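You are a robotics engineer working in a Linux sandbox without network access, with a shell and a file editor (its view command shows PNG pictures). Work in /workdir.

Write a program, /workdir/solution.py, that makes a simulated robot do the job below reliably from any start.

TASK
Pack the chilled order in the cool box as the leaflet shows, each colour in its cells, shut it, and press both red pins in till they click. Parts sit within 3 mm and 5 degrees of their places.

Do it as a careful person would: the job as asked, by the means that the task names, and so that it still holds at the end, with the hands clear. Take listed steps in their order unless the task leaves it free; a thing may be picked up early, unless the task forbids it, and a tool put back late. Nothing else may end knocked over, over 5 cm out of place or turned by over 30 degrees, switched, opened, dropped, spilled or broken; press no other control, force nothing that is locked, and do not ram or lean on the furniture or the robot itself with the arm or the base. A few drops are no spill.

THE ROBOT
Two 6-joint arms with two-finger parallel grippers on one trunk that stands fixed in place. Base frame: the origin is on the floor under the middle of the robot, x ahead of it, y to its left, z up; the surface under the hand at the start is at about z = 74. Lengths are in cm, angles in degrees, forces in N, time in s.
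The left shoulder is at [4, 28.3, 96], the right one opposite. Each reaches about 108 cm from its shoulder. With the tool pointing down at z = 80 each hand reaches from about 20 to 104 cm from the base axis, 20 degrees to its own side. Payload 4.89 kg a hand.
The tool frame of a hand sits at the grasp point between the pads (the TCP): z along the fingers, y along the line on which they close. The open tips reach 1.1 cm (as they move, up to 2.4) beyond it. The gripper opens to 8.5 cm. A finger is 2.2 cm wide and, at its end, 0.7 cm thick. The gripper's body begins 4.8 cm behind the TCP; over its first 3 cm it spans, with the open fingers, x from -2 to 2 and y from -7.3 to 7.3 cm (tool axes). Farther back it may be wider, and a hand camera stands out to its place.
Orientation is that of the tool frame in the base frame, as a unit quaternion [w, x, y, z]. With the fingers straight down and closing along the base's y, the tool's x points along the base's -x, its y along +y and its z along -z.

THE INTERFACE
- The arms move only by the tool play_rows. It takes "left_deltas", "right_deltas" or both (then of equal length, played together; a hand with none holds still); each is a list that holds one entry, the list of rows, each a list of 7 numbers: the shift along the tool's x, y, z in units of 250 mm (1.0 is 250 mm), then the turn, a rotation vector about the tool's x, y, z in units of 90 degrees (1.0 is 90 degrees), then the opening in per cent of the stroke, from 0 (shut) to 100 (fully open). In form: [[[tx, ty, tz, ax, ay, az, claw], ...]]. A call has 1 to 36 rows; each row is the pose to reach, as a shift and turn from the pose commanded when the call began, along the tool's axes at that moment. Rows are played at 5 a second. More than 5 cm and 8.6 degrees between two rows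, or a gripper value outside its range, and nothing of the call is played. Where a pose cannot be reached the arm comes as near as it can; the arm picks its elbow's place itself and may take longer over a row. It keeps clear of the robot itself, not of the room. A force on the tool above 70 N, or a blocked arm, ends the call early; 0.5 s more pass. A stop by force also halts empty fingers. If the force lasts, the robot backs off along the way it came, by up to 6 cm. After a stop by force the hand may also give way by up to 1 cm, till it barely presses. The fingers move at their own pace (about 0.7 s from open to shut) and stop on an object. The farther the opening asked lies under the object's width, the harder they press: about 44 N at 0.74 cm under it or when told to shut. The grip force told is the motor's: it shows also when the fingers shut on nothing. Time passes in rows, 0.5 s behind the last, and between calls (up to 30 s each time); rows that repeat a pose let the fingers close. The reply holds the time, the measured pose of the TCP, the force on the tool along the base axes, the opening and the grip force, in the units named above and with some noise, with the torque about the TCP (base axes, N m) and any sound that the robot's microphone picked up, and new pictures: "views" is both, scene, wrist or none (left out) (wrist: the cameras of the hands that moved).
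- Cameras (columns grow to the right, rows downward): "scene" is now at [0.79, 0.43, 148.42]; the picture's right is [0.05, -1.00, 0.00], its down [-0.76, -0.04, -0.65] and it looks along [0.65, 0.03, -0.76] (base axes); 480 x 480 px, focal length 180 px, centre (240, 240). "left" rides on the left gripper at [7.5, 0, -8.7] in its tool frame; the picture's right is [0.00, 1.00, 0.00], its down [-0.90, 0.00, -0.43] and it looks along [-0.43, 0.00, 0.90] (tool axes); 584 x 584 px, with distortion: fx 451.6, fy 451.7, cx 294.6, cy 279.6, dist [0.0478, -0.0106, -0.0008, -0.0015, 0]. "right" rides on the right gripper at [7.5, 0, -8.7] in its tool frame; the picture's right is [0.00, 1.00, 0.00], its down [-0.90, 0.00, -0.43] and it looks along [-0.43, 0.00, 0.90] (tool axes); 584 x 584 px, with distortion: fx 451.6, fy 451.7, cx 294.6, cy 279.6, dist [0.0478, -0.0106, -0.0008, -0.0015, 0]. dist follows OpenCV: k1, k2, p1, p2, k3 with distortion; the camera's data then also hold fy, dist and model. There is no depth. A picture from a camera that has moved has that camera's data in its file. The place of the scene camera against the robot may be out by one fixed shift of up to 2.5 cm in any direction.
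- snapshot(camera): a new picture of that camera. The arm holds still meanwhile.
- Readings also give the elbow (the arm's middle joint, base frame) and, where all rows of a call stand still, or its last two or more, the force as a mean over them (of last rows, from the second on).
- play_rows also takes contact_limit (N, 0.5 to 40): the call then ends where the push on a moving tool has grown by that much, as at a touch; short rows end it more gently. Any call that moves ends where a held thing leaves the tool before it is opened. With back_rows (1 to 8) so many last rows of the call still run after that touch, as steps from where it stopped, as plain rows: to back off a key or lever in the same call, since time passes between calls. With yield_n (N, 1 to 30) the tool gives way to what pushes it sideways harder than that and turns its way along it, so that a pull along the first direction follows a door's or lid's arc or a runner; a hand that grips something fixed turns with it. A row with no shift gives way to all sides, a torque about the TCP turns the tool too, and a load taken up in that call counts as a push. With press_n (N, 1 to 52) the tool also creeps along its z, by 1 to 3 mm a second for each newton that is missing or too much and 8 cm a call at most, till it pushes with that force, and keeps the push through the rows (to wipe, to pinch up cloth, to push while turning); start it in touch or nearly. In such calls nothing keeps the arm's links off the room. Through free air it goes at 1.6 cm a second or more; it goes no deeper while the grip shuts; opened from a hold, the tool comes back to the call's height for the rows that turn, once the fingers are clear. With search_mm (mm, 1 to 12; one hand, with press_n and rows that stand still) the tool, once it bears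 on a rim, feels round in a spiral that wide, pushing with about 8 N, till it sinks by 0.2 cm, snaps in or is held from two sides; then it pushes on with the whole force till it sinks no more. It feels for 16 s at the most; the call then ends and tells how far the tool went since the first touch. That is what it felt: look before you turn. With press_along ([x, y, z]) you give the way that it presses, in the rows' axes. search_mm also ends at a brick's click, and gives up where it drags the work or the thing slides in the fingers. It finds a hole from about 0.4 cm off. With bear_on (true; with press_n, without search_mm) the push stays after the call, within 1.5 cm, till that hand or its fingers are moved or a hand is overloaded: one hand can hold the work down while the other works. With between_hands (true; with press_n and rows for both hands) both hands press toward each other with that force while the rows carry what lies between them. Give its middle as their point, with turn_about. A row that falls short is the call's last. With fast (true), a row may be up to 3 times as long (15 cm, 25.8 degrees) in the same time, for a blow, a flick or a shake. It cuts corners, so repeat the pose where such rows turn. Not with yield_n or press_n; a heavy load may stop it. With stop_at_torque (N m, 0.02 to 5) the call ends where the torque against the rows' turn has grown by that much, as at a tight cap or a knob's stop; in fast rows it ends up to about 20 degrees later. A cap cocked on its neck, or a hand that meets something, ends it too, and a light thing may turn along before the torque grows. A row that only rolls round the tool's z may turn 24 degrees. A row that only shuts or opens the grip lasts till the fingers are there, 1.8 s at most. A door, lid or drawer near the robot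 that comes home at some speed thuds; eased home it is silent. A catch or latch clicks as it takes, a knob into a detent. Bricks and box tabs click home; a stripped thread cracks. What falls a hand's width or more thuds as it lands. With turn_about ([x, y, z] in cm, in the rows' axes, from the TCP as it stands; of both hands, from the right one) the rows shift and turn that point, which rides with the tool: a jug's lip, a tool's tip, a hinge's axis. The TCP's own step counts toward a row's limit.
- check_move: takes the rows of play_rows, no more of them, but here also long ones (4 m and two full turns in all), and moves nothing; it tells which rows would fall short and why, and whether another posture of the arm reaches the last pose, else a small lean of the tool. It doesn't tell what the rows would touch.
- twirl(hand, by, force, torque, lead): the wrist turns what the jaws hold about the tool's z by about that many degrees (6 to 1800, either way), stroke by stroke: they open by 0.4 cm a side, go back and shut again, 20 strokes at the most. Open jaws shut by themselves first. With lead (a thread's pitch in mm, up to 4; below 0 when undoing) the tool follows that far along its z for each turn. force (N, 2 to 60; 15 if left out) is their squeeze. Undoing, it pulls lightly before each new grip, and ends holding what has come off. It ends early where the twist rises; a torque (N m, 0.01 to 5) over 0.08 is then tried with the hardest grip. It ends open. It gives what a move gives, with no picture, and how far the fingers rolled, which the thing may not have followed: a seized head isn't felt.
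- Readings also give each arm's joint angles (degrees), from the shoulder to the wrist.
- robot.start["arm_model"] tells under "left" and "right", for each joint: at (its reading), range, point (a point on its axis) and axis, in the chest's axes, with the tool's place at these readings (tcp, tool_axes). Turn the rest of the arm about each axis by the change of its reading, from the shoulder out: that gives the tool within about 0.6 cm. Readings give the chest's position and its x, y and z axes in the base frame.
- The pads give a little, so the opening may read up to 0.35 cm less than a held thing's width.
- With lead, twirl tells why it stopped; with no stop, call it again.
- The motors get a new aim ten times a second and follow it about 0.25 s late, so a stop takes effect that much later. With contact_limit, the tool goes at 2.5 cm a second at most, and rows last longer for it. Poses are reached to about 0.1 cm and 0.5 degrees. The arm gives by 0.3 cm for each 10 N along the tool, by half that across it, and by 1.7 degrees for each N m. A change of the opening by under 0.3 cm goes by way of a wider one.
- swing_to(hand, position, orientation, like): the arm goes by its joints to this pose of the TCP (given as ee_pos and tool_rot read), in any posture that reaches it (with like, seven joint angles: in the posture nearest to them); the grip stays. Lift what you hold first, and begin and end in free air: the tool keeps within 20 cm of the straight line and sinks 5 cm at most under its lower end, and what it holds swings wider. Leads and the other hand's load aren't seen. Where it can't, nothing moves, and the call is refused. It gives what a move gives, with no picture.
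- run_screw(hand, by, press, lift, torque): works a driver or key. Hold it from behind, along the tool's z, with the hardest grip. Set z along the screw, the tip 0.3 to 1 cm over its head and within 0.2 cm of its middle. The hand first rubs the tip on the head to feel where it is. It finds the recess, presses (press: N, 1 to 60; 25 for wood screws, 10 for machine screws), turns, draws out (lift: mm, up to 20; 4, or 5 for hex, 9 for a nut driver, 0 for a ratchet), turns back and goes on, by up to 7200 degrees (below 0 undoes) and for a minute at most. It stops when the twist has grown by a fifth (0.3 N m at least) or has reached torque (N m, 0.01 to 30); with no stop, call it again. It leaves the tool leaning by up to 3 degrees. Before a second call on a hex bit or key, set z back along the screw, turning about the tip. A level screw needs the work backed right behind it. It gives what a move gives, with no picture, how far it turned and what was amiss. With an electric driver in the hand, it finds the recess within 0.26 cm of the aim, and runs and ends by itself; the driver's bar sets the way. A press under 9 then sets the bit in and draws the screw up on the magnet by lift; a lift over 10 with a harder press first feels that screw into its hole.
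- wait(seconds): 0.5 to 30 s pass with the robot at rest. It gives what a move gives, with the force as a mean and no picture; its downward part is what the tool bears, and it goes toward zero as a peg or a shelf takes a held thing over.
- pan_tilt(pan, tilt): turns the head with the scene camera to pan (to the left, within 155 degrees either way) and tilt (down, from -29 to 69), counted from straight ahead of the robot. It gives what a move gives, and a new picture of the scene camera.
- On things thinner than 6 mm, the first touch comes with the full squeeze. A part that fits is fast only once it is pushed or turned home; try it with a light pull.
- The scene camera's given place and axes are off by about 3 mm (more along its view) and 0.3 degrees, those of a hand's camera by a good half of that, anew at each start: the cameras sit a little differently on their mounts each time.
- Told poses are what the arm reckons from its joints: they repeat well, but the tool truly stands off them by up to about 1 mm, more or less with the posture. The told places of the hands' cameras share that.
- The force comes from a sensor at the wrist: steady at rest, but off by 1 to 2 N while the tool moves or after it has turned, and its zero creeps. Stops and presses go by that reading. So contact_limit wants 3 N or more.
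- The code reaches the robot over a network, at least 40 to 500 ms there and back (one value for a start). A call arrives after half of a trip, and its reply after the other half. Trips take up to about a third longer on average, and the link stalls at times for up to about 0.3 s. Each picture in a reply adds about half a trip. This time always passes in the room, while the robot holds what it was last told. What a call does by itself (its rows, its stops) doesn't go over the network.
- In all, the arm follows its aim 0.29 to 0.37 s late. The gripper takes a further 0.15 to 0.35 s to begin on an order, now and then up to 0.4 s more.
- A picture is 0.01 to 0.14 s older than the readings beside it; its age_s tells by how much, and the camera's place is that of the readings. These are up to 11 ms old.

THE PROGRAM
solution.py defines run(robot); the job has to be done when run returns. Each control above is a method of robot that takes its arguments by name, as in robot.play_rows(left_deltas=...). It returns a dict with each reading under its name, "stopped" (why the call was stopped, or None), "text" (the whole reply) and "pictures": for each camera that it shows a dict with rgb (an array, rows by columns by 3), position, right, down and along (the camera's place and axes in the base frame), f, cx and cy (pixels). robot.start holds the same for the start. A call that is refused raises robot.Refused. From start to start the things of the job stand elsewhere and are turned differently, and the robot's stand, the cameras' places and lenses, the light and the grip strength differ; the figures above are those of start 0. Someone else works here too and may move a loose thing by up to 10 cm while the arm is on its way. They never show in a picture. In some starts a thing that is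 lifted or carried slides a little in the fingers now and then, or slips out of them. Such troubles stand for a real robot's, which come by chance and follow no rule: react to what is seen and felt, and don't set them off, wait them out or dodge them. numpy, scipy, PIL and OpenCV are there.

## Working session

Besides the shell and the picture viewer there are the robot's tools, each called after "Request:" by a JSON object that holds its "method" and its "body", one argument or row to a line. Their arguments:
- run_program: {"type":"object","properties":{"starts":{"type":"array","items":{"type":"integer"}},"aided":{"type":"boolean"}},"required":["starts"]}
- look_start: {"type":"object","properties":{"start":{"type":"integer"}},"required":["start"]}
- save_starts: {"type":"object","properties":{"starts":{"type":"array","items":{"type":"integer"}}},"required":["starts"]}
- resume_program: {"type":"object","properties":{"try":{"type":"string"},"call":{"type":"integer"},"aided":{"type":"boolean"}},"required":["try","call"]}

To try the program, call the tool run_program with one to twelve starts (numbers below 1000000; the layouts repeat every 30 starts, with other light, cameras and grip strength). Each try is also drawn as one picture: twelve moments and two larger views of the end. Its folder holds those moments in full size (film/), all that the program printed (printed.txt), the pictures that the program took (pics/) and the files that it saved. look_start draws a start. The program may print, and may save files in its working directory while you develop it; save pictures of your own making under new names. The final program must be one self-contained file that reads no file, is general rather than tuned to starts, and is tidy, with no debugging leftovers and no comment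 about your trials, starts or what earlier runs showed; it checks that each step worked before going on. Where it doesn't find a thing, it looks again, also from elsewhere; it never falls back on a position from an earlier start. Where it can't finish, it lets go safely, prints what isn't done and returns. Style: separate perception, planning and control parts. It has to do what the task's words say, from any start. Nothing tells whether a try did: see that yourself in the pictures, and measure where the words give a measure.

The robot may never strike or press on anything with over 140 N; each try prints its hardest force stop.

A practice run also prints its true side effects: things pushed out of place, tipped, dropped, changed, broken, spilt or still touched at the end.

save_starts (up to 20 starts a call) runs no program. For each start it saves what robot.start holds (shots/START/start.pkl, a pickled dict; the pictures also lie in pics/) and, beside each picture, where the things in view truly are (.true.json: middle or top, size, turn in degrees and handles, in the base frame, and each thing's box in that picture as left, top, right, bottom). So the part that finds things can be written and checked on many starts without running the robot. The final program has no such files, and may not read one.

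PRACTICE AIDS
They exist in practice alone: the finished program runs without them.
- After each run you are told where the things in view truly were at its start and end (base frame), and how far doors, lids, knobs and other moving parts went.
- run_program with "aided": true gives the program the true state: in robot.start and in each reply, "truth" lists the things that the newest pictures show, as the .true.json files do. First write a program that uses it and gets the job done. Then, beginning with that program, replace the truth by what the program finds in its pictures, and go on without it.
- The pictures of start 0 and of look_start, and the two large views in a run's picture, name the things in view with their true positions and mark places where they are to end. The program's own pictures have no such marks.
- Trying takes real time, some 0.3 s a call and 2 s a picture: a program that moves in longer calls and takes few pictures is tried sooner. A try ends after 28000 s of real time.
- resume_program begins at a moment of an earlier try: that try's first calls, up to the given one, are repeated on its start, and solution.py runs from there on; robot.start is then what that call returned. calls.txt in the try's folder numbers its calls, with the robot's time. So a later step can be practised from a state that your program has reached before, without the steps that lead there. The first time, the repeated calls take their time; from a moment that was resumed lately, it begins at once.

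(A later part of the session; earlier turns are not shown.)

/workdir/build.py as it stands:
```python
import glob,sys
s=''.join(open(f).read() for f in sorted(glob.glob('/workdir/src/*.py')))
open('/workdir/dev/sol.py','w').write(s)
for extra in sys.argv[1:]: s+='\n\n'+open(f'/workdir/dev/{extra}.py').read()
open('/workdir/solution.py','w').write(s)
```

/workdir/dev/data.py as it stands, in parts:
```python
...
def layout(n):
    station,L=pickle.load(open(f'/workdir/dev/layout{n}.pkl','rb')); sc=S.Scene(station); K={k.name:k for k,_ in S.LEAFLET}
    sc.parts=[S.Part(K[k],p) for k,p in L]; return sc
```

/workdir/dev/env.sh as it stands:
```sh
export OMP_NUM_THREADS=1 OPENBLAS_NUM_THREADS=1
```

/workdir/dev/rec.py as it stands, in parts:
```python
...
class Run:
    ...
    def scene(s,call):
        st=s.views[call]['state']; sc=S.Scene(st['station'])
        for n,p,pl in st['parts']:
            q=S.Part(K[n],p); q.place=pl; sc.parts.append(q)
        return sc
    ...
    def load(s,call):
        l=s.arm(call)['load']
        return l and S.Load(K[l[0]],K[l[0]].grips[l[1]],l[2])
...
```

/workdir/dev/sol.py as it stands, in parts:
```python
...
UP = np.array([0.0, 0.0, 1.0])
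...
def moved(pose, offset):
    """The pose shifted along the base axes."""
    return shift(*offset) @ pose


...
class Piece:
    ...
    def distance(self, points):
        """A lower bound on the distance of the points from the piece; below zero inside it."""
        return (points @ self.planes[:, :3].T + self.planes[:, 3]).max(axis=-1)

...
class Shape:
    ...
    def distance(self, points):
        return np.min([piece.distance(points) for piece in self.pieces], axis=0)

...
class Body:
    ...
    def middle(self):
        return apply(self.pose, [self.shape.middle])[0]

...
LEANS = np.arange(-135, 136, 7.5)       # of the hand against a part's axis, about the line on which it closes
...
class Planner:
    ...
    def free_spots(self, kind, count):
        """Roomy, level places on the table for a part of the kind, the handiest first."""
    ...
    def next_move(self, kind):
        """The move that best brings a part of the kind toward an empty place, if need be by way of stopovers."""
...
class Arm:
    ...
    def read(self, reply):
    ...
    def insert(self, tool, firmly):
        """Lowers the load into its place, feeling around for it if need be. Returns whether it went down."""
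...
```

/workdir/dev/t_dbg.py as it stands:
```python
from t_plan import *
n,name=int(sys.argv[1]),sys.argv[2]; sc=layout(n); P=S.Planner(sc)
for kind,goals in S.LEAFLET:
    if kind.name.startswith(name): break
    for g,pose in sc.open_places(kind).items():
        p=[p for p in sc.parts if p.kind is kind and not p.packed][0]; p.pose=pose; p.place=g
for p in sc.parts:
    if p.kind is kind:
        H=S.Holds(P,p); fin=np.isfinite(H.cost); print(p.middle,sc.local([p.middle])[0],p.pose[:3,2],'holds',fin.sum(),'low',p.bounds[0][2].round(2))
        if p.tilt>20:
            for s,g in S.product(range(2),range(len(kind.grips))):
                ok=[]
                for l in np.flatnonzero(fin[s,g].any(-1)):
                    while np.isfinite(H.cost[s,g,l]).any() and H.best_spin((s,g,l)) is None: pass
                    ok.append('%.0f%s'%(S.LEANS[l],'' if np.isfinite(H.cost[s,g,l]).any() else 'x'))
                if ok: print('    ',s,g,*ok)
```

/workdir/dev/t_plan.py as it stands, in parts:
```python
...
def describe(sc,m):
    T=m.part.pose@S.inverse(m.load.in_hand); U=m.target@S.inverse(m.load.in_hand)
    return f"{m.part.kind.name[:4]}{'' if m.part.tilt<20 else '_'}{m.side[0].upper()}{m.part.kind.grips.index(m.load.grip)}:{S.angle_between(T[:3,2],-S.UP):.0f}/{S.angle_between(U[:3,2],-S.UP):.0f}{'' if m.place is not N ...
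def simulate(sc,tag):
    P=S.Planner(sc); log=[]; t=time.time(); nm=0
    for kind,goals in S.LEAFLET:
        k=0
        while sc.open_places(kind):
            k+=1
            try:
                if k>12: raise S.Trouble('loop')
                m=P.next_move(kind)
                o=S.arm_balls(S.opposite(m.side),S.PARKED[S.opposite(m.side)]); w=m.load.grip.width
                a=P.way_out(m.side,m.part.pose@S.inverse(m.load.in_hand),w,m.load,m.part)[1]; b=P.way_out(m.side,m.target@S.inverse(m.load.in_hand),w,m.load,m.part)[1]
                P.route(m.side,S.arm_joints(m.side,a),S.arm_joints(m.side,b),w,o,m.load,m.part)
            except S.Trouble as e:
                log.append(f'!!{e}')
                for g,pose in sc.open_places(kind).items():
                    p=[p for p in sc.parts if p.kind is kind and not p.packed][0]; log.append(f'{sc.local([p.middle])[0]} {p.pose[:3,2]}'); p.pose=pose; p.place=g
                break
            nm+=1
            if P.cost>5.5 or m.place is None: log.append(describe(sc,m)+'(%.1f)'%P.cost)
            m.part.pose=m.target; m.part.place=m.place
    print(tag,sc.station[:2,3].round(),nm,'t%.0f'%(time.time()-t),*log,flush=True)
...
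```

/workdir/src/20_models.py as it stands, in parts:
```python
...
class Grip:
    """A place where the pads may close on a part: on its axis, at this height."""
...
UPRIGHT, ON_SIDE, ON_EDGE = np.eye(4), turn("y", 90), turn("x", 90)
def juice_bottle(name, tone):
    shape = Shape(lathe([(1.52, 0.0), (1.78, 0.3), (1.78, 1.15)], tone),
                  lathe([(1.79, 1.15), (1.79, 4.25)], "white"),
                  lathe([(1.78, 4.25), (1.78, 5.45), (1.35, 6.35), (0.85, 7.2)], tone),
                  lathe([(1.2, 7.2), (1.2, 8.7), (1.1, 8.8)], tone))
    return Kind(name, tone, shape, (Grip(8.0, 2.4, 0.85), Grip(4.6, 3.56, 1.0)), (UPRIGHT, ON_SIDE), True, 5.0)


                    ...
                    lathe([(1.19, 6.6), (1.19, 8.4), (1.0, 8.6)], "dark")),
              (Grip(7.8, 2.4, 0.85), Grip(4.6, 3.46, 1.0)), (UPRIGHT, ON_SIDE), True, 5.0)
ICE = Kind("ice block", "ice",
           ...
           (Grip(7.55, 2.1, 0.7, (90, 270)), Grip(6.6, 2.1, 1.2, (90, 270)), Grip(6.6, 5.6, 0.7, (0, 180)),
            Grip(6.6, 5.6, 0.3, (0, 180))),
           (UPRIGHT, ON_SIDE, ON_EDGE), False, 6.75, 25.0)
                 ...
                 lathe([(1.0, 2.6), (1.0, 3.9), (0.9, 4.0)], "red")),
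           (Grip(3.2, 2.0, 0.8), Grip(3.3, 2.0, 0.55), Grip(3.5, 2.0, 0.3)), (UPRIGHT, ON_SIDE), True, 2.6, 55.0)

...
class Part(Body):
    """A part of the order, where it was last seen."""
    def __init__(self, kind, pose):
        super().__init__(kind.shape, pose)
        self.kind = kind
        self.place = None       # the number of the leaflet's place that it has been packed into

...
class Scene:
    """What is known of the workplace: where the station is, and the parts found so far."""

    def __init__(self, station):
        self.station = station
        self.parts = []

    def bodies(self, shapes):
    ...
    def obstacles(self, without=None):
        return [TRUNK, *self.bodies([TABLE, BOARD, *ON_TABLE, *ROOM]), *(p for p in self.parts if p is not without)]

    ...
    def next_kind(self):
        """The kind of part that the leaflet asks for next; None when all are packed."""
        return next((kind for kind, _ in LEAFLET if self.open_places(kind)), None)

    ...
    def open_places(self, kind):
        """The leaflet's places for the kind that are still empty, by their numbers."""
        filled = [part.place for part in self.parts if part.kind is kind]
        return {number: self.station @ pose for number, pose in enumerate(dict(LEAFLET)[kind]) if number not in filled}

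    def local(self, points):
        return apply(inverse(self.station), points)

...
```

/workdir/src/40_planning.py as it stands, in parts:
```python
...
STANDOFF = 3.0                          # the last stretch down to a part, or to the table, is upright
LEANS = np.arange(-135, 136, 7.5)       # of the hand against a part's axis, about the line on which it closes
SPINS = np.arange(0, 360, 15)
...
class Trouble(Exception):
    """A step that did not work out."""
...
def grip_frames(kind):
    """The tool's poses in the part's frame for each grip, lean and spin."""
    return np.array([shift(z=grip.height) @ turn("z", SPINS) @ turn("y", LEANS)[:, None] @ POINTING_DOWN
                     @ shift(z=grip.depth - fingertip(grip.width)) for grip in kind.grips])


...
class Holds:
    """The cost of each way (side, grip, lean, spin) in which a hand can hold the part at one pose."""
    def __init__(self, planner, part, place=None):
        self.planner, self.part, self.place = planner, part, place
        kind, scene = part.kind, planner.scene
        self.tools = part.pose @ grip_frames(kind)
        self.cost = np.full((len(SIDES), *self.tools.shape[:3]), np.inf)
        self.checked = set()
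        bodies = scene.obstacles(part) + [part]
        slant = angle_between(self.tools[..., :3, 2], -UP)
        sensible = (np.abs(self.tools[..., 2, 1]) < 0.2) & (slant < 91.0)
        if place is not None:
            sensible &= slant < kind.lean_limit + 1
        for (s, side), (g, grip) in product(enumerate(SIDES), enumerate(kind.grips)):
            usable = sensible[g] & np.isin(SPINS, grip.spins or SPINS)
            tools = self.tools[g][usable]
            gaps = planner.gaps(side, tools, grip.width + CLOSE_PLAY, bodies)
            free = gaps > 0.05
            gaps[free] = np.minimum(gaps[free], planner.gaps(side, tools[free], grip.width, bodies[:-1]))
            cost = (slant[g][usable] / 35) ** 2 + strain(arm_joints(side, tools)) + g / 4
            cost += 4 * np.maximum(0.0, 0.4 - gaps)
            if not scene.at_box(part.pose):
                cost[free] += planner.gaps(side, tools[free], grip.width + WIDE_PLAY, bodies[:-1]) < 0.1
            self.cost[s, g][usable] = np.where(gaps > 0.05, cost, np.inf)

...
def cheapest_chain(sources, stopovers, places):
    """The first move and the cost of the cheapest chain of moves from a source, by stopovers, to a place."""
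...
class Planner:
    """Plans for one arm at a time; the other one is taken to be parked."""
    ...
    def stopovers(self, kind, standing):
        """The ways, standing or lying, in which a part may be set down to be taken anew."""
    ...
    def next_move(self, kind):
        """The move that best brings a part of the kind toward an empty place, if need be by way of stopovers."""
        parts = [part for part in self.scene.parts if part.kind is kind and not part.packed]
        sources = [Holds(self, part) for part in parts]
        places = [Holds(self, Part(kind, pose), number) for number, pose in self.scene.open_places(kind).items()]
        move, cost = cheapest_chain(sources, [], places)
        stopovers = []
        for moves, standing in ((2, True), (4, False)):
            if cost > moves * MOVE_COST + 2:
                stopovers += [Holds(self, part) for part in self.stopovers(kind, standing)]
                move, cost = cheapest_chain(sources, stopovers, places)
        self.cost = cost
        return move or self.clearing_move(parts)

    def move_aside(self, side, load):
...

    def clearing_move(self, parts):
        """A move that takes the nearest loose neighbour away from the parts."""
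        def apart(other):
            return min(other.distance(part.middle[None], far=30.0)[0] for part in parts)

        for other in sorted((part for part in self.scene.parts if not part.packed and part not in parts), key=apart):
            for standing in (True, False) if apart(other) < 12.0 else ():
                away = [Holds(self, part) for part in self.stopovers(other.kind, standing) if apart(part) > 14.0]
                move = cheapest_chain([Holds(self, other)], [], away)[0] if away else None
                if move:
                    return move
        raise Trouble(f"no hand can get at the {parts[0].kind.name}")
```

```bash
cd /workdir && . dev/env.sh && python3 - <<'E'
import sys; sys.path.insert(0,'dev'); from sub import *
sub('src/20_models.py',
('''(Grip(8.0, 2.4, 0.85), Grip(4.6, 3.56, 1.0)), (UPRIGHT, ON_SIDE), True, 5.0)''','''(Grip(8.0, 2.4, 0.85), Grip(4.6, 3.56, 1.0), Grip(1.8, 3.56, 1.0)),
                (UPRIGHT, ON_SIDE), True, 5.0)'''),
('''(Grip(7.8, 2.4, 0.85), Grip(4.6, 3.46, 1.0)), (UPRIGHT''','''(Grip(7.8, 2.4, 0.85), Grip(4.6, 3.46, 1.0), Grip(1.8, 3.46, 1.0)), (UPRIGHT'''),
('''            Grip(6.6, 5.6, 0.3, (0, 180))),''','''            Grip(6.6, 5.6, 0.3, (0, 180)), Grip(2.0, 2.1, 1.2, (90, 270)), Grip(2.0, 5.6, 0.6, (0, 180))),'''),
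('''           (Grip(3.2, 2.0, 0.8), Grip(3.3, 2.0, 0.55), Grip(3.5, 2.0, 0.3)), (UPRIGHT, ON_SIDE), True, 2.6, 55.0)''','''           (Grip(3.2, 2.0, 0.8), Grip(3.3, 2.0, 0.55), Grip(3.5, 2.0, 0.3), Grip(4.0, 2.0, 0.75)),
           (UPRIGHT, ON_SIDE), True, 2.6, 55.0)'''),
('''    def __init__(self, station):
        self.station = station
        self.parts = []
''','''    def __init__(self, station, parts=()):
        self.station = station
        self.parts = list(parts)

    def without(self, parts):
        return Scene(self.station, [part for part in self.parts if part not in parts])
'''))
sub('src/40_planning.py',
('''        self.cost = cost
        return move or self.clearing_move(parts)
''','''        return move or self.clearing_move(parts, stopovers, places)
'''))
s=open('src/40_planning.py').read(); i=s.index('    def clearing_move')
s=s[:i]+'''    def clearing_move(self, parts, stopovers, places):
        """A move that takes away a loose neighbour which keeps the hands from the parts."""
        def apart(other):
            return min(other.distance(part.middle[None], far=30.0)[0] for part in parts)

        neighbours = sorted((other for other in self.scene.parts
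                             if not other.packed and other not in parts and apart(other) < 14.0), key=apart)
        for count, other in enumerate(neighbours, 1):
            cleared = Planner(self.scene.without(neighbours[:count]))
            if cheapest_chain([Holds(cleared, part) for part in parts], stopovers, places)[0]:
                for standing in (True, False):
                    away = [Holds(self, spot) for spot in self.stopovers(other.kind, standing) if apart(spot) > 15.0]
                    move = cheapest_chain([Holds(self, other)], [], away)[0] if away else None
                    if move:
                        return move
        raise Trouble(f"no hand can get at the {parts[0].kind.name}")


'''
open('src/40_planning.py','w').write(s)
sub('dev/t_plan.py',("def simulate(sc,tag):","""_cc=S.cheapest_chain
def cc(*a):
    r=_cc(*a); S.Planner.cost=r[1]; return r
S.cheapest_chain=cc
def simulate(sc,tag):"""))
E
python3 build.py hook; cd dev; (python3 t_plan.py 3 8 > /tmp/p1.txt &  python3 t_plan.py 7 > /tmp/p2.txt; wait); cat /tmp/p1.txt /tmp/p2.txt
```

```text
3 [84. 12.] 21 t40 ice R2:15/15>>up(9.8) !!no hand can get at the ice block [  1.04 -50.22  76.71] [ 0.17 -0.98 -0.  ] kale_R0:37/52>>up(11.3) carrR0:30/30(6.0)
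8 [84. 12.] 22 t47 ice R2:23/23>>up(10.4) ice _L0:37/52>>up(11.6) !!no hand can get at the ice block [  7.31 -51.85  75.01] [-0.2  -0.98 -0.  ] temp_R0:23/23>>lie(12.3) temp_R0:60/30(7.4)
7 [69. 12.] 24 t55 ice _R3:30/60>>up(14.1) ice _L3:15/75>>up(14.6) carr_R1:15/75>>up(12.9) pin_L3:0/0>>lie(16.4) pin_L2:38/52(9.2)
```

```bash
cd /workdir/dev && . ./env.sh && python3 t_why.py 3 ice; python3 t_why.py 8 ice; python3 t_dbg.py 3 ice; python3 t_dbg.py 8 ice; cat m_room2.py | head -40
```

```text
0 left -120:ik -105:ik -90:ik -75:ik -60:ik -45:ik 45:ik 60:ik 75:ik 90:ik 105:ik 120:ik
0 right -120:temp0.0 -105:rack-0.0 -90:rack-2.8 -75:rack-5.6 -60:rack-8.4 -45:rack-11.0 45:rack-11.0 60:rack-8.4 75:rack-5.6 90:rack-2.8 105:rack-0.0 120:temp0.0
1 left -120:ik -105:ik -90:ik -75:ik -60:ik -45:ik 45:ik 60:ik 75:ik 90:ik 105:ik 120:ik
1 right -120:temp-0.7 -105:ice 0.3X -90:rack-2.4 -75:rack-5.2 -60:rack-7.9 -45:rack-10.5 45:rack-10.5 60:rack-7.9 75:rack-5.2 90:rack-2.4 105:ice 0.3X 120:temp-0.7
2 left
2 right
3 left
3 right
4 left -120:ik -105:ik -90:ik -75:ik -60:ik -45:ik 45:ik 60:ik 75:ik 90:ik 105:ik 120:ik
4 right -120:carr-0.6 -105:temp-0.7 -90:temp-0.7 -75:rack-3.3 -60:rack-6.0 -45:rack-8.5 45:rack-8.5 60:rack-6.0 75:rack-3.3 90:temp-0.7 105:temp-0.7 120:carr-0.6
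5 left
5 right
0 left
0 right
1 left
1 right
2 left -120:ik -105:ik -90:ik -75:ik -60:ik -45:ik 45:ik 60:ik 75:ik 90:ik 105:ik 120:ik
2 right -120:table-0.0 -105:rack-0.4 -90:rack-3.2 -75:rack-6.0 -60:rack-8.8 -45:rack-11.3 45:rack-11.3 60:rack-8.8 75:rack-6.0 90:rack-3.2 105:rack-0.4 120:table-0.0
3 left -120:ik -105:ik -90:ik -75:ik -60:ik -45:ik 45:ik 60:ik 75:ik 90:ik 105:ik 120:ik
3 right -120:ice 0.3 -105:rack-0.3 -90:rack-3.2 -75:rack-6.0 -60:rack-8.8 -45:rack-11.4 45:rack-11.4 60:rack-8.8 75:rack-6.0 90:rack-3.2 105:rack-0.3 120:ice 0.3
4 left
4 right
5 left -120:ik -105:ik -90:ik -75:ik -60:ik -45:ik 45:ik 60:ik 75:ik 90:ik 105:ik 120:ik
5 right -120:kale-1.1 -105:table0.3 -90:rack-1.2 -75:rack-4.1 -60:rack-6.8 -45:rack-9.4 45:rack-9.4 60:rack-6.8 75:rack-4.1 90:rack-1.2 105:table0.3 120:table0.1
[ 69.28 -30.3   79.67] [-14.79 -42.34  79.66] [0. 0. 1.] holds 129 low 75.13
[ 65.89 -37.19  78.46] [-18.15 -49.24  78.45] [-0. -0.  1.] holds 63 low 73.94
[ 57.08 -23.07  78.5 ] [-27.03 -35.18  78.49] [-0.  0.  1.] holds 191 low 73.97
[ 85.07 -38.26  76.72] [  1.04 -50.22  76.71] [ 0.17 -0.98 -0.  ] holds 6 low 73.92
     1 0 -112 112
     1 1 -112 -105x 105x 112
[ 91.5  -39.85  75.02] [  7.31 -51.85  75.01] [-0.2  -0.98 -0.  ] holds 10 low 73.97
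     1 3 -128 -120 -112 112 120 128
     1 5 -105 -98x 98x 105
[ 71.91 -30.25  79.67] [-12.29 -42.29  79.65] [-0. -0.  1.] holds 73 low 75.14
[ 99.19 -16.33  78.5 ] [ 14.96 -28.33  78.49] [-0.  0.  1.] holds 27 low 73.97
[53.99 15.68 76.79] [-30.29   3.61  76.77] [-1.    0.08  0.  ] holds 101 low 73.98
     0 0 -68 -60 -52 52 60 68 75 82 90 98 105 112 120 128 135
     0 1 -60 52 60 68 75 82 90 98 105 112 120 128 135
     0 4 45 52 60 68 75 82 90 98 105 112 120 128 135
     1 0 -135 -128 -120 -112 -105 -98 -90 -82 -75x -68x 68x 75x 82 90 98 105 112 120 128 135
     1 1 -128 -120 -112 -105 -98 -90 -82 -75x -68x 68x 75x 82 90 98 105 112 120 128 135
     1 4 -128 -120 -112 -105 -98 -90 -82 -75 -68x -60x 60x 68x 75 82 90 98 105 112 120 128 135
from meas import *
import json
A=load('005_start0'); A4=load('004_start0'); _,calL=pickle.load(open('/workdir/tmp/boxfit.pkl','rb'))
L=lambda i:corrected(A[i],calL)
def r(u,v): return (583-u%584,583-v%584)
c=np.array([74.3,12,0])
def T(n,*obs):
    X,e=tri(list(obs)); print(n,X-c,e)
T('leaflet TR',(L(6),r(354,843)),(L(7),r(849,729)))
T('leaflet TL',(L(6),r(0,919)),(L(7),r(592,842)),(L(8),r(1496,1068)))
print('leaflet BL',onplane(L(7),[r(826,1160)],74.3)-c)
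T('rack upright/beam front right',(L(4),r(925,163)),(L(5),r(1508,143)))
T('rack rear beam',(L(4),r(849,172)),(L(5),r(1385,158)))
T('rack low beam',(L(4),r(922,360)),(L(5),r(1503,395)))
print('table near right corner',onplane(L(4),[r(974,432)],74)-c,onplane(L(5),[r(1570,487)],74)-c)
print('table far right corner',onplane(L(6),[r(458,931)],74)-c)
P=corrected(A4[19],calL); print('board left',onplane(P,[r(172,818),r(72,1071)],75.2)-c, 'table far',onplane(P,[r(250,762),r(0,860)],74)-c)
T('wall corner',(L(6),r(555,850)),(L(7),r(941,760)))
for p,uv in((L(6),r(555,850)),(L(7),r(941,760)),(L(4),r(584+2,400))): print(p['position']-c,ray(p,[uv]))
print('shelf',tri([(A[1],(200,262)),(corrected(A4[36],calL),(583-131/.75,583-64/.75))])[0]-c)
# overlay on scene pictures
ims=[]
for s in(2,3,13,7):
    d=pickle.load(open(f'../shots/{s}/start.pkl','rb')); p=d['pictures']['scene']
    t=[x for x in json.load(open(f'../shots/{s}/pics/000_scene.true.json'))['things'] if 'brown' in x['name']][0]['centre']
    cc=np.array([t[0]+14,t[1]-8.5,0]); im=(255*(p['rgb']/255.)**.7).astype(np.uint8)
    for a,b in[((-34.5,-64,0),(-34.5,-64,180)),((-39,-64,88),(-100,-64,88)),((-51,-59,74),(26,-59,74)),((-51,-59,74),(-51,45,74)),((26,-59,74),(26,45,74)),((15,-52,139),(15,60,139))]:
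        for u,v in proj(p,np.linspace(a,b,40)+cc): 
            if abs(u)<1e3 and abs(v)<1e3: cv2.circle(im,(int(u),int(v)),1,(255,0,255),-1)
    ims.append(im)
save('/workdir/tmp/m.png',ims)
```

```bash
cd /workdir/dev && . ./env.sh && cat > t_dbg2.py <<'E'
from t_plan import *
n=int(sys.argv[1]); sc=layout(n); P=S.Planner(sc)
for kind,goals in S.LEAFLET:
    for g,pose in list(sc.open_places(kind).items())[:3 if kind is S.ICE else 9]:
        p=sorted([p for p in sc.parts if p.kind is kind and not p.packed],key=lambda p:p.middle[1]<-38)[0]; p.pose=pose; p.place=g
    if kind is S.ICE: break
print('spots',sc.local(P.free_spots(kind,5)))
for st in (True,False):
  for p in P.stopovers(kind,st):
    H=S.Holds(P,p); fin=np.isfinite(H.cost).any(-1)
    print(st,sc.local([p.middle])[0],p.pose[:3,2],[(s,g,S.LEANS[fin[s,g]&(S.LEANS>=0)][[0,-1]].tolist()) for s in (0,1) for g in (0,2,3) if (fin[s,g]&(S.LEANS>=0)).any()])
for pl in sc.open_places(kind).items():
    H=S.Holds(P,S.Part(kind,pl[1]),pl[0]); fin=np.isfinite(H.cost).any(-1); print(pl[0],[(s,g,S.LEANS[fin[s,g]].tolist()) for s in (0,1) for g in range(6) if fin[s,g].any()])
E
python3 t_dbg2.py 3 | cut -c1-200 | (head -12; echo; tail -14)
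```

```text
spots [[-30.12 -35.69  77.5 ]
 [-30.12   1.55  77.5 ]
 [-39.7   -7.76  77.5 ]
 [-30.12  13.97  77.5 ]
 [-38.33 -45.    77.5 ]]
True [-30.12 -35.69  78.52] [0. 0. 1.] [(0, 0, [0.0, 67.5]), (0, 2, [0.0, 30.0]), (0, 3, [0.0, 30.0]), (1, 0, [0.0, 52.5]), (1, 2, [0.0, 75.0]), (1, 3, [0.0, 75.0])]
True [-30.12 -35.69  78.52] [0. 0. 1.] [(0, 0, [0.0, 15.0]), (0, 2, [0.0, 67.5]), (0, 3, [0.0, 67.5]), (1, 0, [0.0, 67.5]), (1, 2, [0.0, 67.5]), (1, 3, [0.0, 67.5])]
True [-30.12 -35.69  78.52] [0. 0. 1.] [(0, 0, [0.0, 30.0]), (0, 2, [0.0, 67.5]), (0, 3, [0.0, 67.5]), (1, 0, [0.0, 82.5]), (1, 2, [0.0, 52.5]), (1, 3, [0.0, 52.5])]
True [-30.12 -35.69  78.52] [0. 0. 1.] [(0, 0, [0.0, 67.5]), (0, 2, [0.0, 15.0]), (0, 3, [0.0, 15.0]), (1, 0, [0.0, 67.5]), (1, 2, [0.0, 67.5]), (1, 3, [0.0, 67.5])]
True [-30.12   1.55  78.52] [0. 0. 1.] [(0, 0, [0.0, 75.0]), (0, 2, [0.0, 67.5]), (0, 3, [0.0, 67.5]), (1, 0, [0.0, 67.5]), (1, 2, [0.0, 52.5]), (1, 3, [0.0, 45.0])]
True [-30.12   1.55  78.52] [0. 0. 1.] [(0, 0, [0.0, 67.5]), (0, 2, [0.0, 75.0]), (0, 3, [0.0, 75.0]), (1, 0, [0.0, 67.5]), (1, 2, [0.0, 37.5]), (1, 3, [0.0, 30.0])]
True [-30.12   1.55  78.52] [0. 0. 1.] [(0, 0, [0.0, 67.5]), (0, 2, [0.0, 67.5]), (0, 3, [0.0, 67.5]), (1, 0, [0.0, 45.0]), (1, 2, [0.0, 67.5]), (1, 3, [0.0, 67.5])]

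7.5, 127.5])]
False [-39.7   -7.76  76.79] [0. 1. 0.] [(0, 0, [37.5, 135.0]), (1, 0, [67.5, 135.0])]
False [-39.7   -7.76  76.79] [-0.71  0.71  0.  ] [(0, 0, [45.0, 135.0]), (1, 0, [75.0, 135.0])]
False [-39.7   -7.76  76.79] [-1.  0.  0.] [(0, 0, [52.5, 135.0]), (1, 0, [60.0, 135.0])]
False [-39.7   -7.76  76.79] [-0.71 -0.71  0.  ] [(0, 0, [52.5, 135.0]), (1, 0, [52.5, 135.0])]
3 [(0, 0, [0.0]), (1, 0, [0.0])]
```

```bash
cd /workdir/dev && . ./env.sh && cat > t_dbg2.py <<'E'
from t_plan import *
n=int(sys.argv[1]); sc=layout(n); P=S.Planner(sc)
try:
    while True:
        kind=sc.next_kind(); m=P.next_move(kind); print(describe(sc,m),m.place); m.part.pose=m.target; m.part.place=m.place
except S.Trouble as e: print(e)
def show(H): 
    fin=np.isfinite(H.cost).any(-1); return [(s,g,S.LEANS[fin[s,g]].tolist()) for s in (0,1) for g in range(len(kind.grips)) if fin[s,g].any()]
for p in sc.parts:
    if p.kind is kind and not p.packed: print('src',show(S.Holds(P,p)))
for k,pose in sc.open_places(kind).items(): print(k,show(S.Holds(P,S.Part(kind,pose),k)))
pickle.dump([(p.kind.name,p.pose,p.place) for p in sc.parts],open('/tmp/sc.pkl','wb'))
E
python3 t_dbg2.py 3 | cut -c1-200
```

```text
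browL0:0/0 1
browL0:0/0 0
yellL0:0/0 0
yellL0:0/0 1
ice L0:0/0 0
ice R0:0/0 3
ice R2:15/15>>up None
ice L0:0/0 1
no hand can get at the ice block
src [(1, 0, [-112.5, 112.5]), (1, 1, [-112.5, -105.0, 105.0, 112.5])]
2 [(0, 0, [0.0])]
```

```bash
cd /workdir/dev && . ./env.sh && cat > t_dbg3.py <<'E'
from t_plan import *
sc=layout(3); K={k.name:k for k,_ in S.LEAFLET}; sc.parts=[]
for n,p,pl in pickle.load(open('/tmp/sc.pkl','rb')): q=S.Part(K[n],p); q.place=pl; sc.parts.append(q)
P=S.Planner(sc); kind=S.ICE
bs=S.Holds.best_spin
def f(s,key):
    r=bs(s,key)
    if r is None: print('struck',sc.local([s.part.middle])[0],s.part.pose[:3,2],key[0],key[1],S.LEANS[key[2]])
    return r
S.Holds.best_spin=f
print([ (sc.local([p.middle])[0],p.place) for p in sc.parts if p.kind is kind])
print(describe(sc,P.next_move(kind)))
E
python3 t_dbg3.py 2>&1 | cut -c1-250 | (head -22; tail -3)
```

```text
[(array([-3.23, -8.3 , 81.33]), 3), (array([-3.23,  8.3 , 81.33]), 1), (array([ 3.23,  8.3 , 81.33]), 0), (array([  1.04, -50.22,  76.71]), None)]
struck [-30.12 -35.69  78.52] [0. 0. 1.] 0 0 -45.0
struck [ 3.23 -8.3  81.33] [0. 0. 1.] 0 0 0.0
struck [ 3.23 -8.3  81.33] [0. 0. 1.] 0 0 0.0
Traceback (most recent call last):
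  File "/workdir/dev/t_dbg3.py", line 12, in <module>
    print(describe(sc,P.next_move(kind)))
                      ~~~~~~~~~~~^^^^^^
  File "/workdir/dev/sol.py", line 1334, in next_move
    return move or self.clearing_move(parts, stopovers, places)
                   ~~~~~~~~~~~~~~~~~~^^^^^^^^^^^^^^^^^^^^^^^^^^
  File "/workdir/dev/sol.py", line 1375, in clearing_move
    raise Trouble(f"no hand can get at the {parts[0].kind.name}")
sol.Trouble: no hand can get at the ice block
```

```bash
cd /workdir && . dev/env.sh && python3 - <<'E'
import sys; sys.path.insert(0,'dev'); from sub import *
sub('src/40_planning.py',
('''LEANS = np.arange''','''LAST_BIT = 0.3                          # a part may slide down this far into its place by itself
LEANS = np.arange'''),
('''        bodies = scene.obstacles(part) + [part]
''','''        held = part if place is None else Part(kind, moved(part.pose, LAST_BIT * UP))
        bodies = scene.obstacles(part) + [held]
'''),
('''            tools = self.tools[g][usable]
''','''            tools = held.pose @ grip_frames(kind)[g][usable]
'''))
E
python3 build.py hook; cd dev; (python3 t_plan.py 3 8 0 2 4 6 10 12 14 16 > /tmp/p1.txt &  python3 t_plan.py 7 1 5 9 11 13 15 17 18 19 > /tmp/p2.txt; wait); cat /tmp/p1.txt /tmp/p2.txt
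```

```text
3 [84. 12.] 23 t39 ice R2:15/15>>up(9.2) ice _R0:22/23>>lie(13.8) ice _L0:68/23(8.9) kale_R0:37/52>>up(11.3) carrR0:30/30(6.0)
8 [84. 12.] 25 t45 ice R2:23/23>>up(9.8) ice _L0:37/52>>up(11.0) ice _R3:22/23>>lie(19.7) ice _R3:30/60>>up(13.4) temp_R0:23/23>>lie(12.3) temp_R0:60/30(7.4) carrR0:30/30(6.0)
0 [74. 12.] 25 t55 ice _R0:38/52>>up(11.1) ice _R2:0/0>>lie(18.8) ice _R3:30/60>>up(13.3) temp_R1:23/22>>lie(13.9) temp_R0:60/30(8.6) pin_R2:2/15>>lie(14.5) pin_L2:38/53(9.3)
2 [69. -3.] 24 t41 yellR0:30/30>>up(10.7) ice _R3:37/52>>up(13.7) ice _R2:0/0>>lie(18.1) ice _L3:30/60>>up(13.1)
4 [69.  2.] 23 t48 ice _R2:0/0>>lie(18.6) ice _R3:30/60>>up(13.4) beet_R0:7/8>>lie(12.5) beet_R0:60/30(8.5)
6 [79.  7.] 24 t42 ice _R0:45/45>>up(11.1) ice _L3:30/60>>up(13.5) ice _R3:23/23>>lie(19.5) ice _L3:30/60>>up(13.3) pinL2:30/30(7.7)
10 [74.  7.] 25 t47 ice _R3:30/60>>up(13.3) ice _R3:23/23>>lie(19.6) ice _R3:30/60>>up(13.1) kale_R0:15/15>>lie(12.1) kale_R0:60/30(7.5) beet_R0:15/15>>lie(11.9) beet_R0:60/30(7.5)
12 [74.  7.] 25 t44 ice _R2:0/0>>lie(18.1) ice _L3:30/60>>up(13.2) kale_L0:38/52>>up(11.3) carr_L0:30/60>>up(11.5) pin_L1:0/0>>lie(13.7) pin_L2:37/53(9.4)
14 [74.  7.] 21 t28 carr_R0:7/8>>lie(11.5) carr_R0:60/30(7.5)
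16 [69. 12.] 22 t33 kale_L0:30/60>>up(11.7) carr_L0:38/52>>up(11.6)
7 [69. 12.] 24 t46 ice _R3:30/60>>up(13.5) ice _L3:15/75>>up(14.0) carr_R1:15/75>>up(12.9) pin_L3:0/0>>lie(16.4) pin_L2:38/52(9.2)
1 [79.  7.] 24 t46 ice _R3:7/8>>lie(18.7) ice _R3:30/60>>up(13.2) temp_R1:30/60>>up(11.9) carr_R1:15/15>>lie(12.4) carr_L0:60/30(7.5) pinR3:23/23(8.0)
5 [74. 12.] 22 t32 ice _L0:38/52>>up(11.1) ice _R0:38/52>>up(11.2)
9 [79. 12.] 25 t47 ice _R3:30/60>>up(13.8) ice _L3:30/60>>up(13.9) ice _R3:15/15>>lie(19.2) ice _R3:30/60>>up(13.4) beet_R0:30/30>>lie(12.8) beet_R0:60/30(7.4) pinL0:37/38(7.1)
11 [69. -3.] 23 t45 ice _R2:0/0>>lie(18.4) ice _R3:30/60>>up(13.2) carr_R0:0/0>>lie(11.2) carr_R0:60/30(7.5)
13 [79. -3.] 22 t35 carr_R0:38/52>>up(11.3) carr_R0:22/23>>lie(12.3) carr_R0:60/30(7.5)
15 [74.  7.] 22 t32 kale_R0:30/60>>up(11.5) carr_R1:23/67>>up(12.3)
17 [74.  2.] 21 t28 beet_R0:0/0>>lie(11.5) beet_R0:60/30(7.5)
18 [74. 12.] 22 t37 ice _L3:30/60>>up(13.4) kale_R0:15/15>>lie(12.9) kale_L0:60/30(8.5)
19 [79.  7.] 24 t42 ice _R3:30/60>>up(13.7) ice _R3:7/8>>lie(18.8) ice _R3:30/60>>up(13.2) carr_R0:7/8>>lie(11.7) carr_R0:60/30(7.5)
```

Request:
{"method": "run_program", "body": {
  "starts": [3,6,7,8,9,10,11,12],
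  "aided": true
}}

```text
start 3: the program ran to its end; ended at 258 s after 72 calls; force stops 0; side effects: cb long1 is still touched; picture: runs/010_start3/film.png
truly, at the start (base frame, cm): cool box lid middle [76.3, 41.7, 78.8], turned 179.0 degrees; ice block middle [57.2, -23.0, 78.5], turned 134.0 degrees; ice block middle [85.2, -38.2, 76.8], turned -170.0 degrees; ice block middle [66.0, -37.1, 78.5], turned 53.0 degrees; ice block middle [69.4, -30.2, 79.7], turned 159.0 degrees; brown grid strip middle [70.3, 20.5, 77.7], turned -90.0 degrees; yellow grid strip middle [70.3, 4.0, 77.7], turned -90.0 degrees; brown grid strip middle [65.3, 20.5, 77.7], turned -90.0 degrees; yellow grid strip middle [65.3, 4.0, 77.7], turned -90.0 degrees; carrot juice bottle middle [98.6, -24.2, 78.4], turned -113.0 degrees; kale juice bottle middle [54.1, -8.9, 75.8], turned 90.0 degrees; carrot juice bottle middle [91.5, -17.8, 79.6], turned -159.0 degrees; beet juice bottle middle [72.6, -5.7, 79.6], turned 83.0 degrees; temperature logger middle [78.9, -36.1, 78.3], turned 60.0 degrees; beet juice bottle middle [93.3, -30.7, 79.6], turned 162.0 degrees; carrot juice bottle middle [77.7, -30.5, 79.6], turned 0.0 degrees
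truly, at the end (base frame, cm): cool box lid middle [76.3, 41.7, 78.8], turned 179.0 degrees; ice block middle [57.2, -23.0, 78.5], turned 134.0 degrees; ice block middle [85.2, -38.2, 76.8], turned -170.0 degrees; ice block middle [66.0, -37.1, 78.5], turned 53.0 degrees; ice block middle [69.4, -30.2, 79.7], turned 159.0 degrees; brown grid strip middle [70.3, 20.5, 77.7], turned -90.0 degrees; yellow grid strip middle [70.3, 4.0, 77.7], turned -90.0 degrees; brown grid strip middle [65.3, 20.1, 91.7], turned -90.0 degrees; yellow grid strip middle [65.3, 4.0, 77.7], turned -90.0 degrees; carrot juice bottle middle [98.6, -24.2, 78.4], turned -113.0 degrees; kale juice bottle middle [54.1, -8.9, 75.8], turned 90.0 degrees; carrot juice bottle middle [91.5, -17.8, 79.6], turned -159.0 degrees; beet juice bottle middle [72.6, -5.7, 79.6], turned 83.0 degrees; temperature logger middle [78.9, -36.1, 78.3], turned 60.0 degrees; beet juice bottle middle [93.3, -30.7, 79.6], turned 162.0 degrees; carrot juice bottle middle [77.7, -30.5, 79.6], turned -1.0 degrees
Looking again, as the brown strip did not go down into its place.
Not done: the brown strip did not go down into its place.
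 in finish
    self.free_hand(arm)
    ~~~~~~~~~~~~~~^^^^^
  File "solution.py", line 1689, in free_hand
    self.place(self.planner.move_aside(arm.side, arm.load))
    ~~~~~~~~~~^^^^^^^^^^^^^^^^^^^^^^^^^^^^^^^^^^^^^^^^^^^^^
  File "solution.py", line 1804, in g
    try: return f(s,*a,**k)
                ~^^^^^^^^^^
  File "solution.py", line 1659, in place
    tool, top = self.hover(move)
                ~~~~~~~~~~^^^^^^
  File "solution.py", line 1649, in hover
    raise Trouble(f"the {load.kind.name} has turned in the fingers")
<run_path>.Trouble: the brown strip has turned in the fingers

start 6: the program ran to its end; ended at 1061 s after 305 calls; force stops 0; side effects: none; picture: runs/010_start6/film.png
truly, at the start (base frame, cm): cool box lid middle [73.8, 34.5, 78.8], turned 0.0 degrees; ice block middle [47.9, -11.1, 76.8], turned -89.0 degrees; ice block middle [48.8, 14.8, 75.0], turned -171.0 degrees; ice block middle [65.1, -43.4, 75.0], turned 27.0 degrees; ice block middle [78.7, -34.1, 79.7], turned -178.0 degrees; brown grid strip middle [65.3, 15.5, 77.7], turned -90.0 degrees; yellow grid strip middle [65.3, -1.0, 77.7], turned -90.0 degrees; brown grid strip middle [60.3, 15.5, 77.7], turned -90.0 degrees; yellow grid strip middle [60.3, -1.0, 77.7], turned -90.0 degrees; carrot juice bottle middle [52.0, -22.9, 78.4], turned 99.0 degrees; kale juice bottle middle [92.8, -21.8, 78.4], turned 35.0 degrees; carrot juice bottle middle [74.8, -41.6, 78.4], turned 45.0 degrees; beet juice bottle middle [84.8, -34.7, 79.6], turned 19.0 degrees; temperature logger middle [92.2, -30.4, 78.3], turned -67.0 degrees; beet juice bottle middle [51.3, -16.2, 78.4], turned -143.0 degrees; carrot juice bottle middle [72.8, -34.3, 79.6],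 turned -164.0 degrees
truly, at the end (base frame, cm): cool box lid middle [79.3, 7.0, 86.4], turned -90.0 degrees; seal pin middle [79.3, -6.8, 83.5], turned 7.0 degrees; seal pin middle [79.4, 20.8, 83.5], turned -58.0 degrees
Looking again, as the ice block is not where it was.

start 7: the program ran to its end; ended at 254 s after 91 calls; force stops 0; side effects: none; picture: runs/010_start7/film.png
truly, at the start (base frame, cm): cool box lid middle [59.0, 43.6, 78.8], turned -158.0 degrees; ice block middle [41.0, -1.2, 75.0], turned -180.0 degrees; ice block middle [40.0, 17.3, 75.0], turned 23.0 degrees; ice block middle [41.3, -8.1, 78.5], turned 113.0 degrees; ice block middle [57.0, -5.8, 79.7], turned -89.0 degrees; brown grid strip middle [55.3, 20.5, 77.7], turned -90.0 degrees; yellow grid strip middle [55.3, 4.0, 77.7], turned -90.0 degrees; brown grid strip middle [50.3, 20.5, 77.7], turned -90.0 degrees; yellow grid strip middle [50.3, 4.0, 77.7], turned -90.0 degrees; carrot juice bottle middle [38.9, -21.5, 75.8], turned -87.0 degrees; kale juice bottle middle [82.8, -15.3, 78.4], turned -14.0 degrees; carrot juice bottle middle [73.0, -36.4, 78.4], turned 9.0 degrees; beet juice bottle middle [51.4, -30.7, 79.6], turned -62.0 degrees; temperature logger middle [73.1, -20.4, 79.5], turned 42.0 degrees; beet juice bottle middle [76.9, -14.2, 79.6], turned -83.0 degrees; carrot juice bottle middle [60.9, -34.5, 78.4], turned -15.0 degrees
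truly, at the end (base frame, cm): cool box lid middle [59.0, 43.6, 78.8], turned -158.0 degrees; ice block middle [41.0, -1.2, 75.0], turned -180.0 degrees; ice block middle [40.0, 17.3, 75.0], turned 23.0 degrees; ice block middle [41.3, -8.1, 78.5], turned 113.0 degrees; ice block middle [57.0, -5.8, 79.7], turned -89.0 degrees; brown grid strip middle [71.4, 12.1, 79.3], turned -90.0 degrees; yellow grid strip middle [55.4, 4.0, 77.7], turned -90.0 degrees; brown grid strip middle [67.2, 12.0, 79.3], turned -90.0 degrees; yellow grid strip middle [52.7, 4.0, 76.5], turned -90.0 degrees; carrot juice bottle middle [38.9, -21.5, 75.8], turned -87.0 degrees; kale juice bottle middle [82.8, -15.3, 78.4], turned -14.0 degrees; carrot juice bottle middle [73.0, -36.4, 78.4], turned 9.0 degrees; beet juice bottle middle [51.4, -30.7, 79.6], turned -62.0 degrees; temperature logger middle [73.1, -20.4, 79.5], turned 42.0 degrees; beet juice bottle middle [76.9, -14.2, 79.6], turned -83.0 degrees; carrot juice bottle middle [60.9, -34.5, 78.4], turned -15.0 degrees
Looking again, as the brown strip slipped out of the fingers.
Looking again, as the yellow strip slipped out of the fingers.
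Looking again, as the yellow strip is not where it was.
Looking again, as the yellow strip is not where it was.
Looking again, as the yellow strip is not where it was.
Looking again, as the yellow strip is not where it was.
Looking again, as the yellow strip is not where it was.
Looking again, as the yellow strip is not where it was.
Not done: the yellow strip is not where it was.

start 8: the program ran to its end; ended at 1064 s after 316 calls; force stops 0; side effects: none; picture: runs/010_start8/film.png
truly, at the start (base frame, cm): cool box lid middle [71.2, 42.4, 78.8], turned 1.0 degrees; ice block middle [53.9, 15.7, 76.8], turned -95.0 degrees; ice block middle [99.2, -16.3, 78.5], turned 173.0 degrees; ice block middle [91.6, -39.8, 75.0], turned -2.0 degrees; ice block middle [72.0, -30.3, 79.7], turned 101.0 degrees; brown grid strip middle [70.3, 20.5, 77.7], turned -90.0 degrees; yellow grid strip middle [70.3, 4.0, 77.7], turned -90.0 degrees; brown grid strip middle [65.3, 20.5, 77.7], turned -90.0 degrees; yellow grid strip middle [65.3, 4.0, 77.7], turned -90.0 degrees; carrot juice bottle middle [84.0, -7.3, 79.6], turned -173.0 degrees; kale juice bottle middle [97.4, -23.5, 78.4], turned 133.0 degrees; carrot juice bottle middle [61.4, -2.5, 79.6], turned 30.0 degrees; beet juice bottle middle [75.0, -9.0, 79.6], turned -64.0 degrees; temperature logger middle [83.4, -38.9, 75.7], turned 180.0 degrees; beet juice bottle middle [82.7, -14.2, 79.6], turned 108.0 degrees; carrot juice bottle middle [84.9, -23.4, 79.6], turned 107.0 degrees
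truly, at the end (base frame, cm): cool box lid middle [84.3, 12.0, 86.4], turned -90.0 degrees; seal pin middle [84.2, -1.8, 83.5], turned 147.0 degrees; seal pin middle [84.3, 25.8, 83.5], turned -49.0 degrees; labelled carton middle [33.0, -65.0, 94.5], turned 178.0 degrees
Looking again, as the temperature logger slipped out of the fingers.

start 9: the program ran to its end; ended at 978 s after 314 calls; force stops 0; side effects: none; picture: runs/010_start9/film.png
truly, at the start (base frame, cm): cool box lid middle [67.3, 43.7, 78.8], turned 22.0 degrees; ice block middle [50.6, 5.2, 75.0], turned 86.0 degrees; ice block middle [78.5, -38.6, 75.0], turned -157.0 degrees; ice block middle [51.3, -2.2, 78.5], turned -118.0 degrees; ice block middle [47.6, -19.7, 75.0], turned 105.0 degrees; brown grid strip middle [65.3, 20.5, 77.7], turned -90.0 degrees; yellow grid strip middle [65.3, 4.0, 77.7], turned -90.0 degrees; brown grid strip middle [60.3, 20.5, 77.7], turned -90.0 degrees; yellow grid strip middle [60.3, 4.0, 77.7], turned -90.0 degrees; carrot juice bottle middle [85.8, -22.1, 79.6], turned -161.0 degrees; kale juice bottle middle [81.4, -8.5, 79.6], turned 95.0 degrees; carrot juice bottle middle [86.2, -29.5, 79.6], turned -53.0 degrees; beet juice bottle middle [98.2, -18.1, 75.8], turned 89.0 degrees; temperature logger middle [57.7, -20.7, 79.5], turned 95.0 degrees; beet juice bottle middle [66.4, -8.6, 79.6], turned -43.0 degrees; carrot juice bottle middle [93.1, -26.4, 78.4], turned 121.0 degrees
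truly, at the end (base frame, cm): cool box lid middle [79.3, 12.0, 86.4], turned -90.0 degrees; seal pin middle [79.4, 25.7, 83.5], turned 6.0 degrees; labelled carton middle [28.0, -65.0, 94.5], turned 178.0 degrees
Looking again, as the temperature logger slipped out of the fingers.

start 10: the program ran to its end; ended at 931 s after 302 calls; force stops 0; side effects: none; picture: runs/010_start10/film.png
truly, at the start (base frame, cm): cool box lid middle [66.1, 39.2, 78.8], turned -3.0 degrees; ice block middle [48.3, -18.4, 78.5], turned -75.0 degrees; ice block middle [44.6, -14.7, 75.0], turned 171.0 degrees; ice block middle [74.5, -30.4, 79.7], turned 10.0 degrees; ice block middle [55.3, -43.0, 75.0], turned 97.0 degrees; brown grid strip middle [60.3, 15.5, 77.7], turned -90.0 degrees; yellow grid strip middle [60.3, -1.0, 77.7], turned -90.0 degrees; brown grid strip middle [55.3, 15.5, 77.7], turned -90.0 degrees; yellow grid strip middle [55.3, -1.0, 77.7], turned -90.0 degrees; carrot juice bottle middle [79.8, -40.1, 78.4], turned -87.0 degrees; kale juice bottle middle [71.9, -15.6, 79.6], turned 159.0 degrees; carrot juice bottle middle [61.0, -17.5, 79.6], turned 34.0 degrees; beet juice bottle middle [93.2, -23.7, 75.8], turned -86.0 degrees; temperature logger middle [74.7, -23.0, 79.5], turned 107.0 degrees; beet juice bottle middle [81.2, -14.2, 79.6], turned -24.0 degrees; carrot juice bottle middle [84.7, -30.3, 79.6], turned 178.0 degrees
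truly, at the end (base frame, cm): cool box lid middle [74.4, 7.1, 86.4], turned -90.0 degrees; seal pin middle [74.4, 20.8, 83.5], turned 69.0 degrees; seal pin middle [74.4, -6.8, 83.5], turned 74.0 degrees

start 11: the program ran to its end; ended at 934 s after 278 calls; force stops 0; side effects: none; picture: runs/010_start11/film.png
truly, at the start (base frame, cm): cool box lid middle [63.9, 30.3, 78.8], turned -100.0 degrees; ice block middle [57.7, -36.3, 79.7], turned 2.0 degrees; ice block middle [40.6, -43.7, 75.0], turned 99.0 degrees; ice block middle [52.4, -49.7, 78.5], turned -83.0 degrees; ice block middle [43.1, -11.5, 78.5], turned 108.0 degrees; brown grid strip middle [55.3, 5.5, 77.7], turned -90.0 degrees; yellow grid strip middle [55.3, -11.0, 77.7], turned -90.0 degrees; brown grid strip middle [50.3, 5.5, 77.7], turned -90.0 degrees; yellow grid strip middle [50.3, -11.0, 77.7], turned -90.0 degrees; carrot juice bottle middle [67.8, -38.5, 79.6], turned 2.0 degrees; kale juice bottle middle [71.5, -24.5, 79.6], turned 63.0 degrees; carrot juice bottle middle [62.7, -31.1, 79.6], turned -104.0 degrees; beet juice bottle middle [75.8, -36.4, 79.6], turned -74.0 degrees; temperature logger middle [42.2, -22.8, 78.3], turned 167.0 degrees; beet juice bottle middle [63.9, -52.0, 78.4], turned -116.0 degrees; carrot juice bottle middle [78.5, -48.9, 78.4], turned 47.0 degrees
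truly, at the end (base frame, cm): cool box lid middle [63.9, 30.3, 78.8], turned -100.0 degrees; ice block middle [57.7, -36.3, 79.7], turned 2.0 degrees; ice block middle [40.6, -43.7, 75.0], turned 99.0 degrees; ice block middle [52.4, -49.7, 78.5], turned -83.0 degrees; ice block middle [43.1, -11.5, 78.5], turned 108.0 degrees; brown grid strip middle [50.3, 9.4, 77.7], turned -90.0 degrees; yellow grid strip middle [55.3, -11.0, 77.7], turned -90.0 degrees; brown grid strip middle [69.5, 1.3, 80.7], turned -84.0 degrees; yellow grid strip middle [50.3, -11.0, 77.7], turned -90.0 degrees; carrot juice bottle middle [67.8, -38.5, 79.6], turned 2.0 degrees; kale juice bottle middle [71.5, -24.5, 79.6], turned 63.0 degrees; carrot juice bottle middle [62.7, -31.1, 79.6], turned -104.0 degrees; beet juice bottle middle [75.8, -36.4, 79.6], turned -74.0 degrees; temperature logger middle [42.2, -22.8, 78.3], turned 167.0 degrees; beet juice bottle middle [63.9, -52.0, 78.4], turned -116.0 degrees; carrot juice bottle middle [78.5, -48.9, 78.4], turned 47.0 degrees
Looking again, as the brown strip did not go down into its place.
Looking again, as the brown strip did not go down into its place.
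Looking again, as the brown strip did not go down into its place.
Looking again, as the brown strip did not go down into its place.
Looking again, as the brown strip did not go down into its place.
Looking again, as the brown strip did not go down into its place.
Not done: no hand can get at the brown strip.

start 12: the program ran to its end; ended at 894 s after 294 calls; force stops 0; side effects: none; picture: runs/010_start12/film.png
truly, at the start (base frame, cm): cool box lid middle [72.4, 41.7, 78.8], turned 10.0 degrees; ice block middle [56.8, -13.5, 79.7], turned -90.0 degrees; ice block middle [65.4, -16.9, 79.7], turned 77.0 degrees; ice block middle [71.9, -23.8, 79.7], turned -178.0 degrees; ice block middle [42.2, -31.4, 75.0], turned 2.0 degrees; brown grid strip middle [60.3, 15.5, 77.7], turned -90.0 degrees; yellow grid strip middle [60.3, -1.0, 77.7], turned -90.0 degrees; brown grid strip middle [55.3, 15.5, 77.7], turned -90.0 degrees; yellow grid strip middle [55.3, -1.0, 77.7], turned -90.0 degrees; carrot juice bottle middle [90.1, -27.0, 78.4], turned 79.0 degrees; kale juice bottle middle [74.4, -42.1, 78.4], turned -143.0 degrees; carrot juice bottle middle [43.6, 3.3, 75.8], turned 91.0 degrees; beet juice bottle middle [83.8, -22.9, 79.6], turned 119.0 degrees; temperature logger middle [59.9, -39.6, 78.3], turned 138.0 degrees; beet juice bottle middle [88.5, -35.9, 78.4], turned 136.0 degrees; carrot juice bottle middle [48.5, -23.5, 78.4], turned 77.0 degrees
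truly, at the end (base frame, cm): cool box lid middle [74.4, 7.0, 86.4], turned -90.0 degrees; seal pin middle [74.4, -6.8, 83.5], turned -20.0 degrees; seal pin middle [74.4, 20.8, 83.5], turned -165.0 degrees
```

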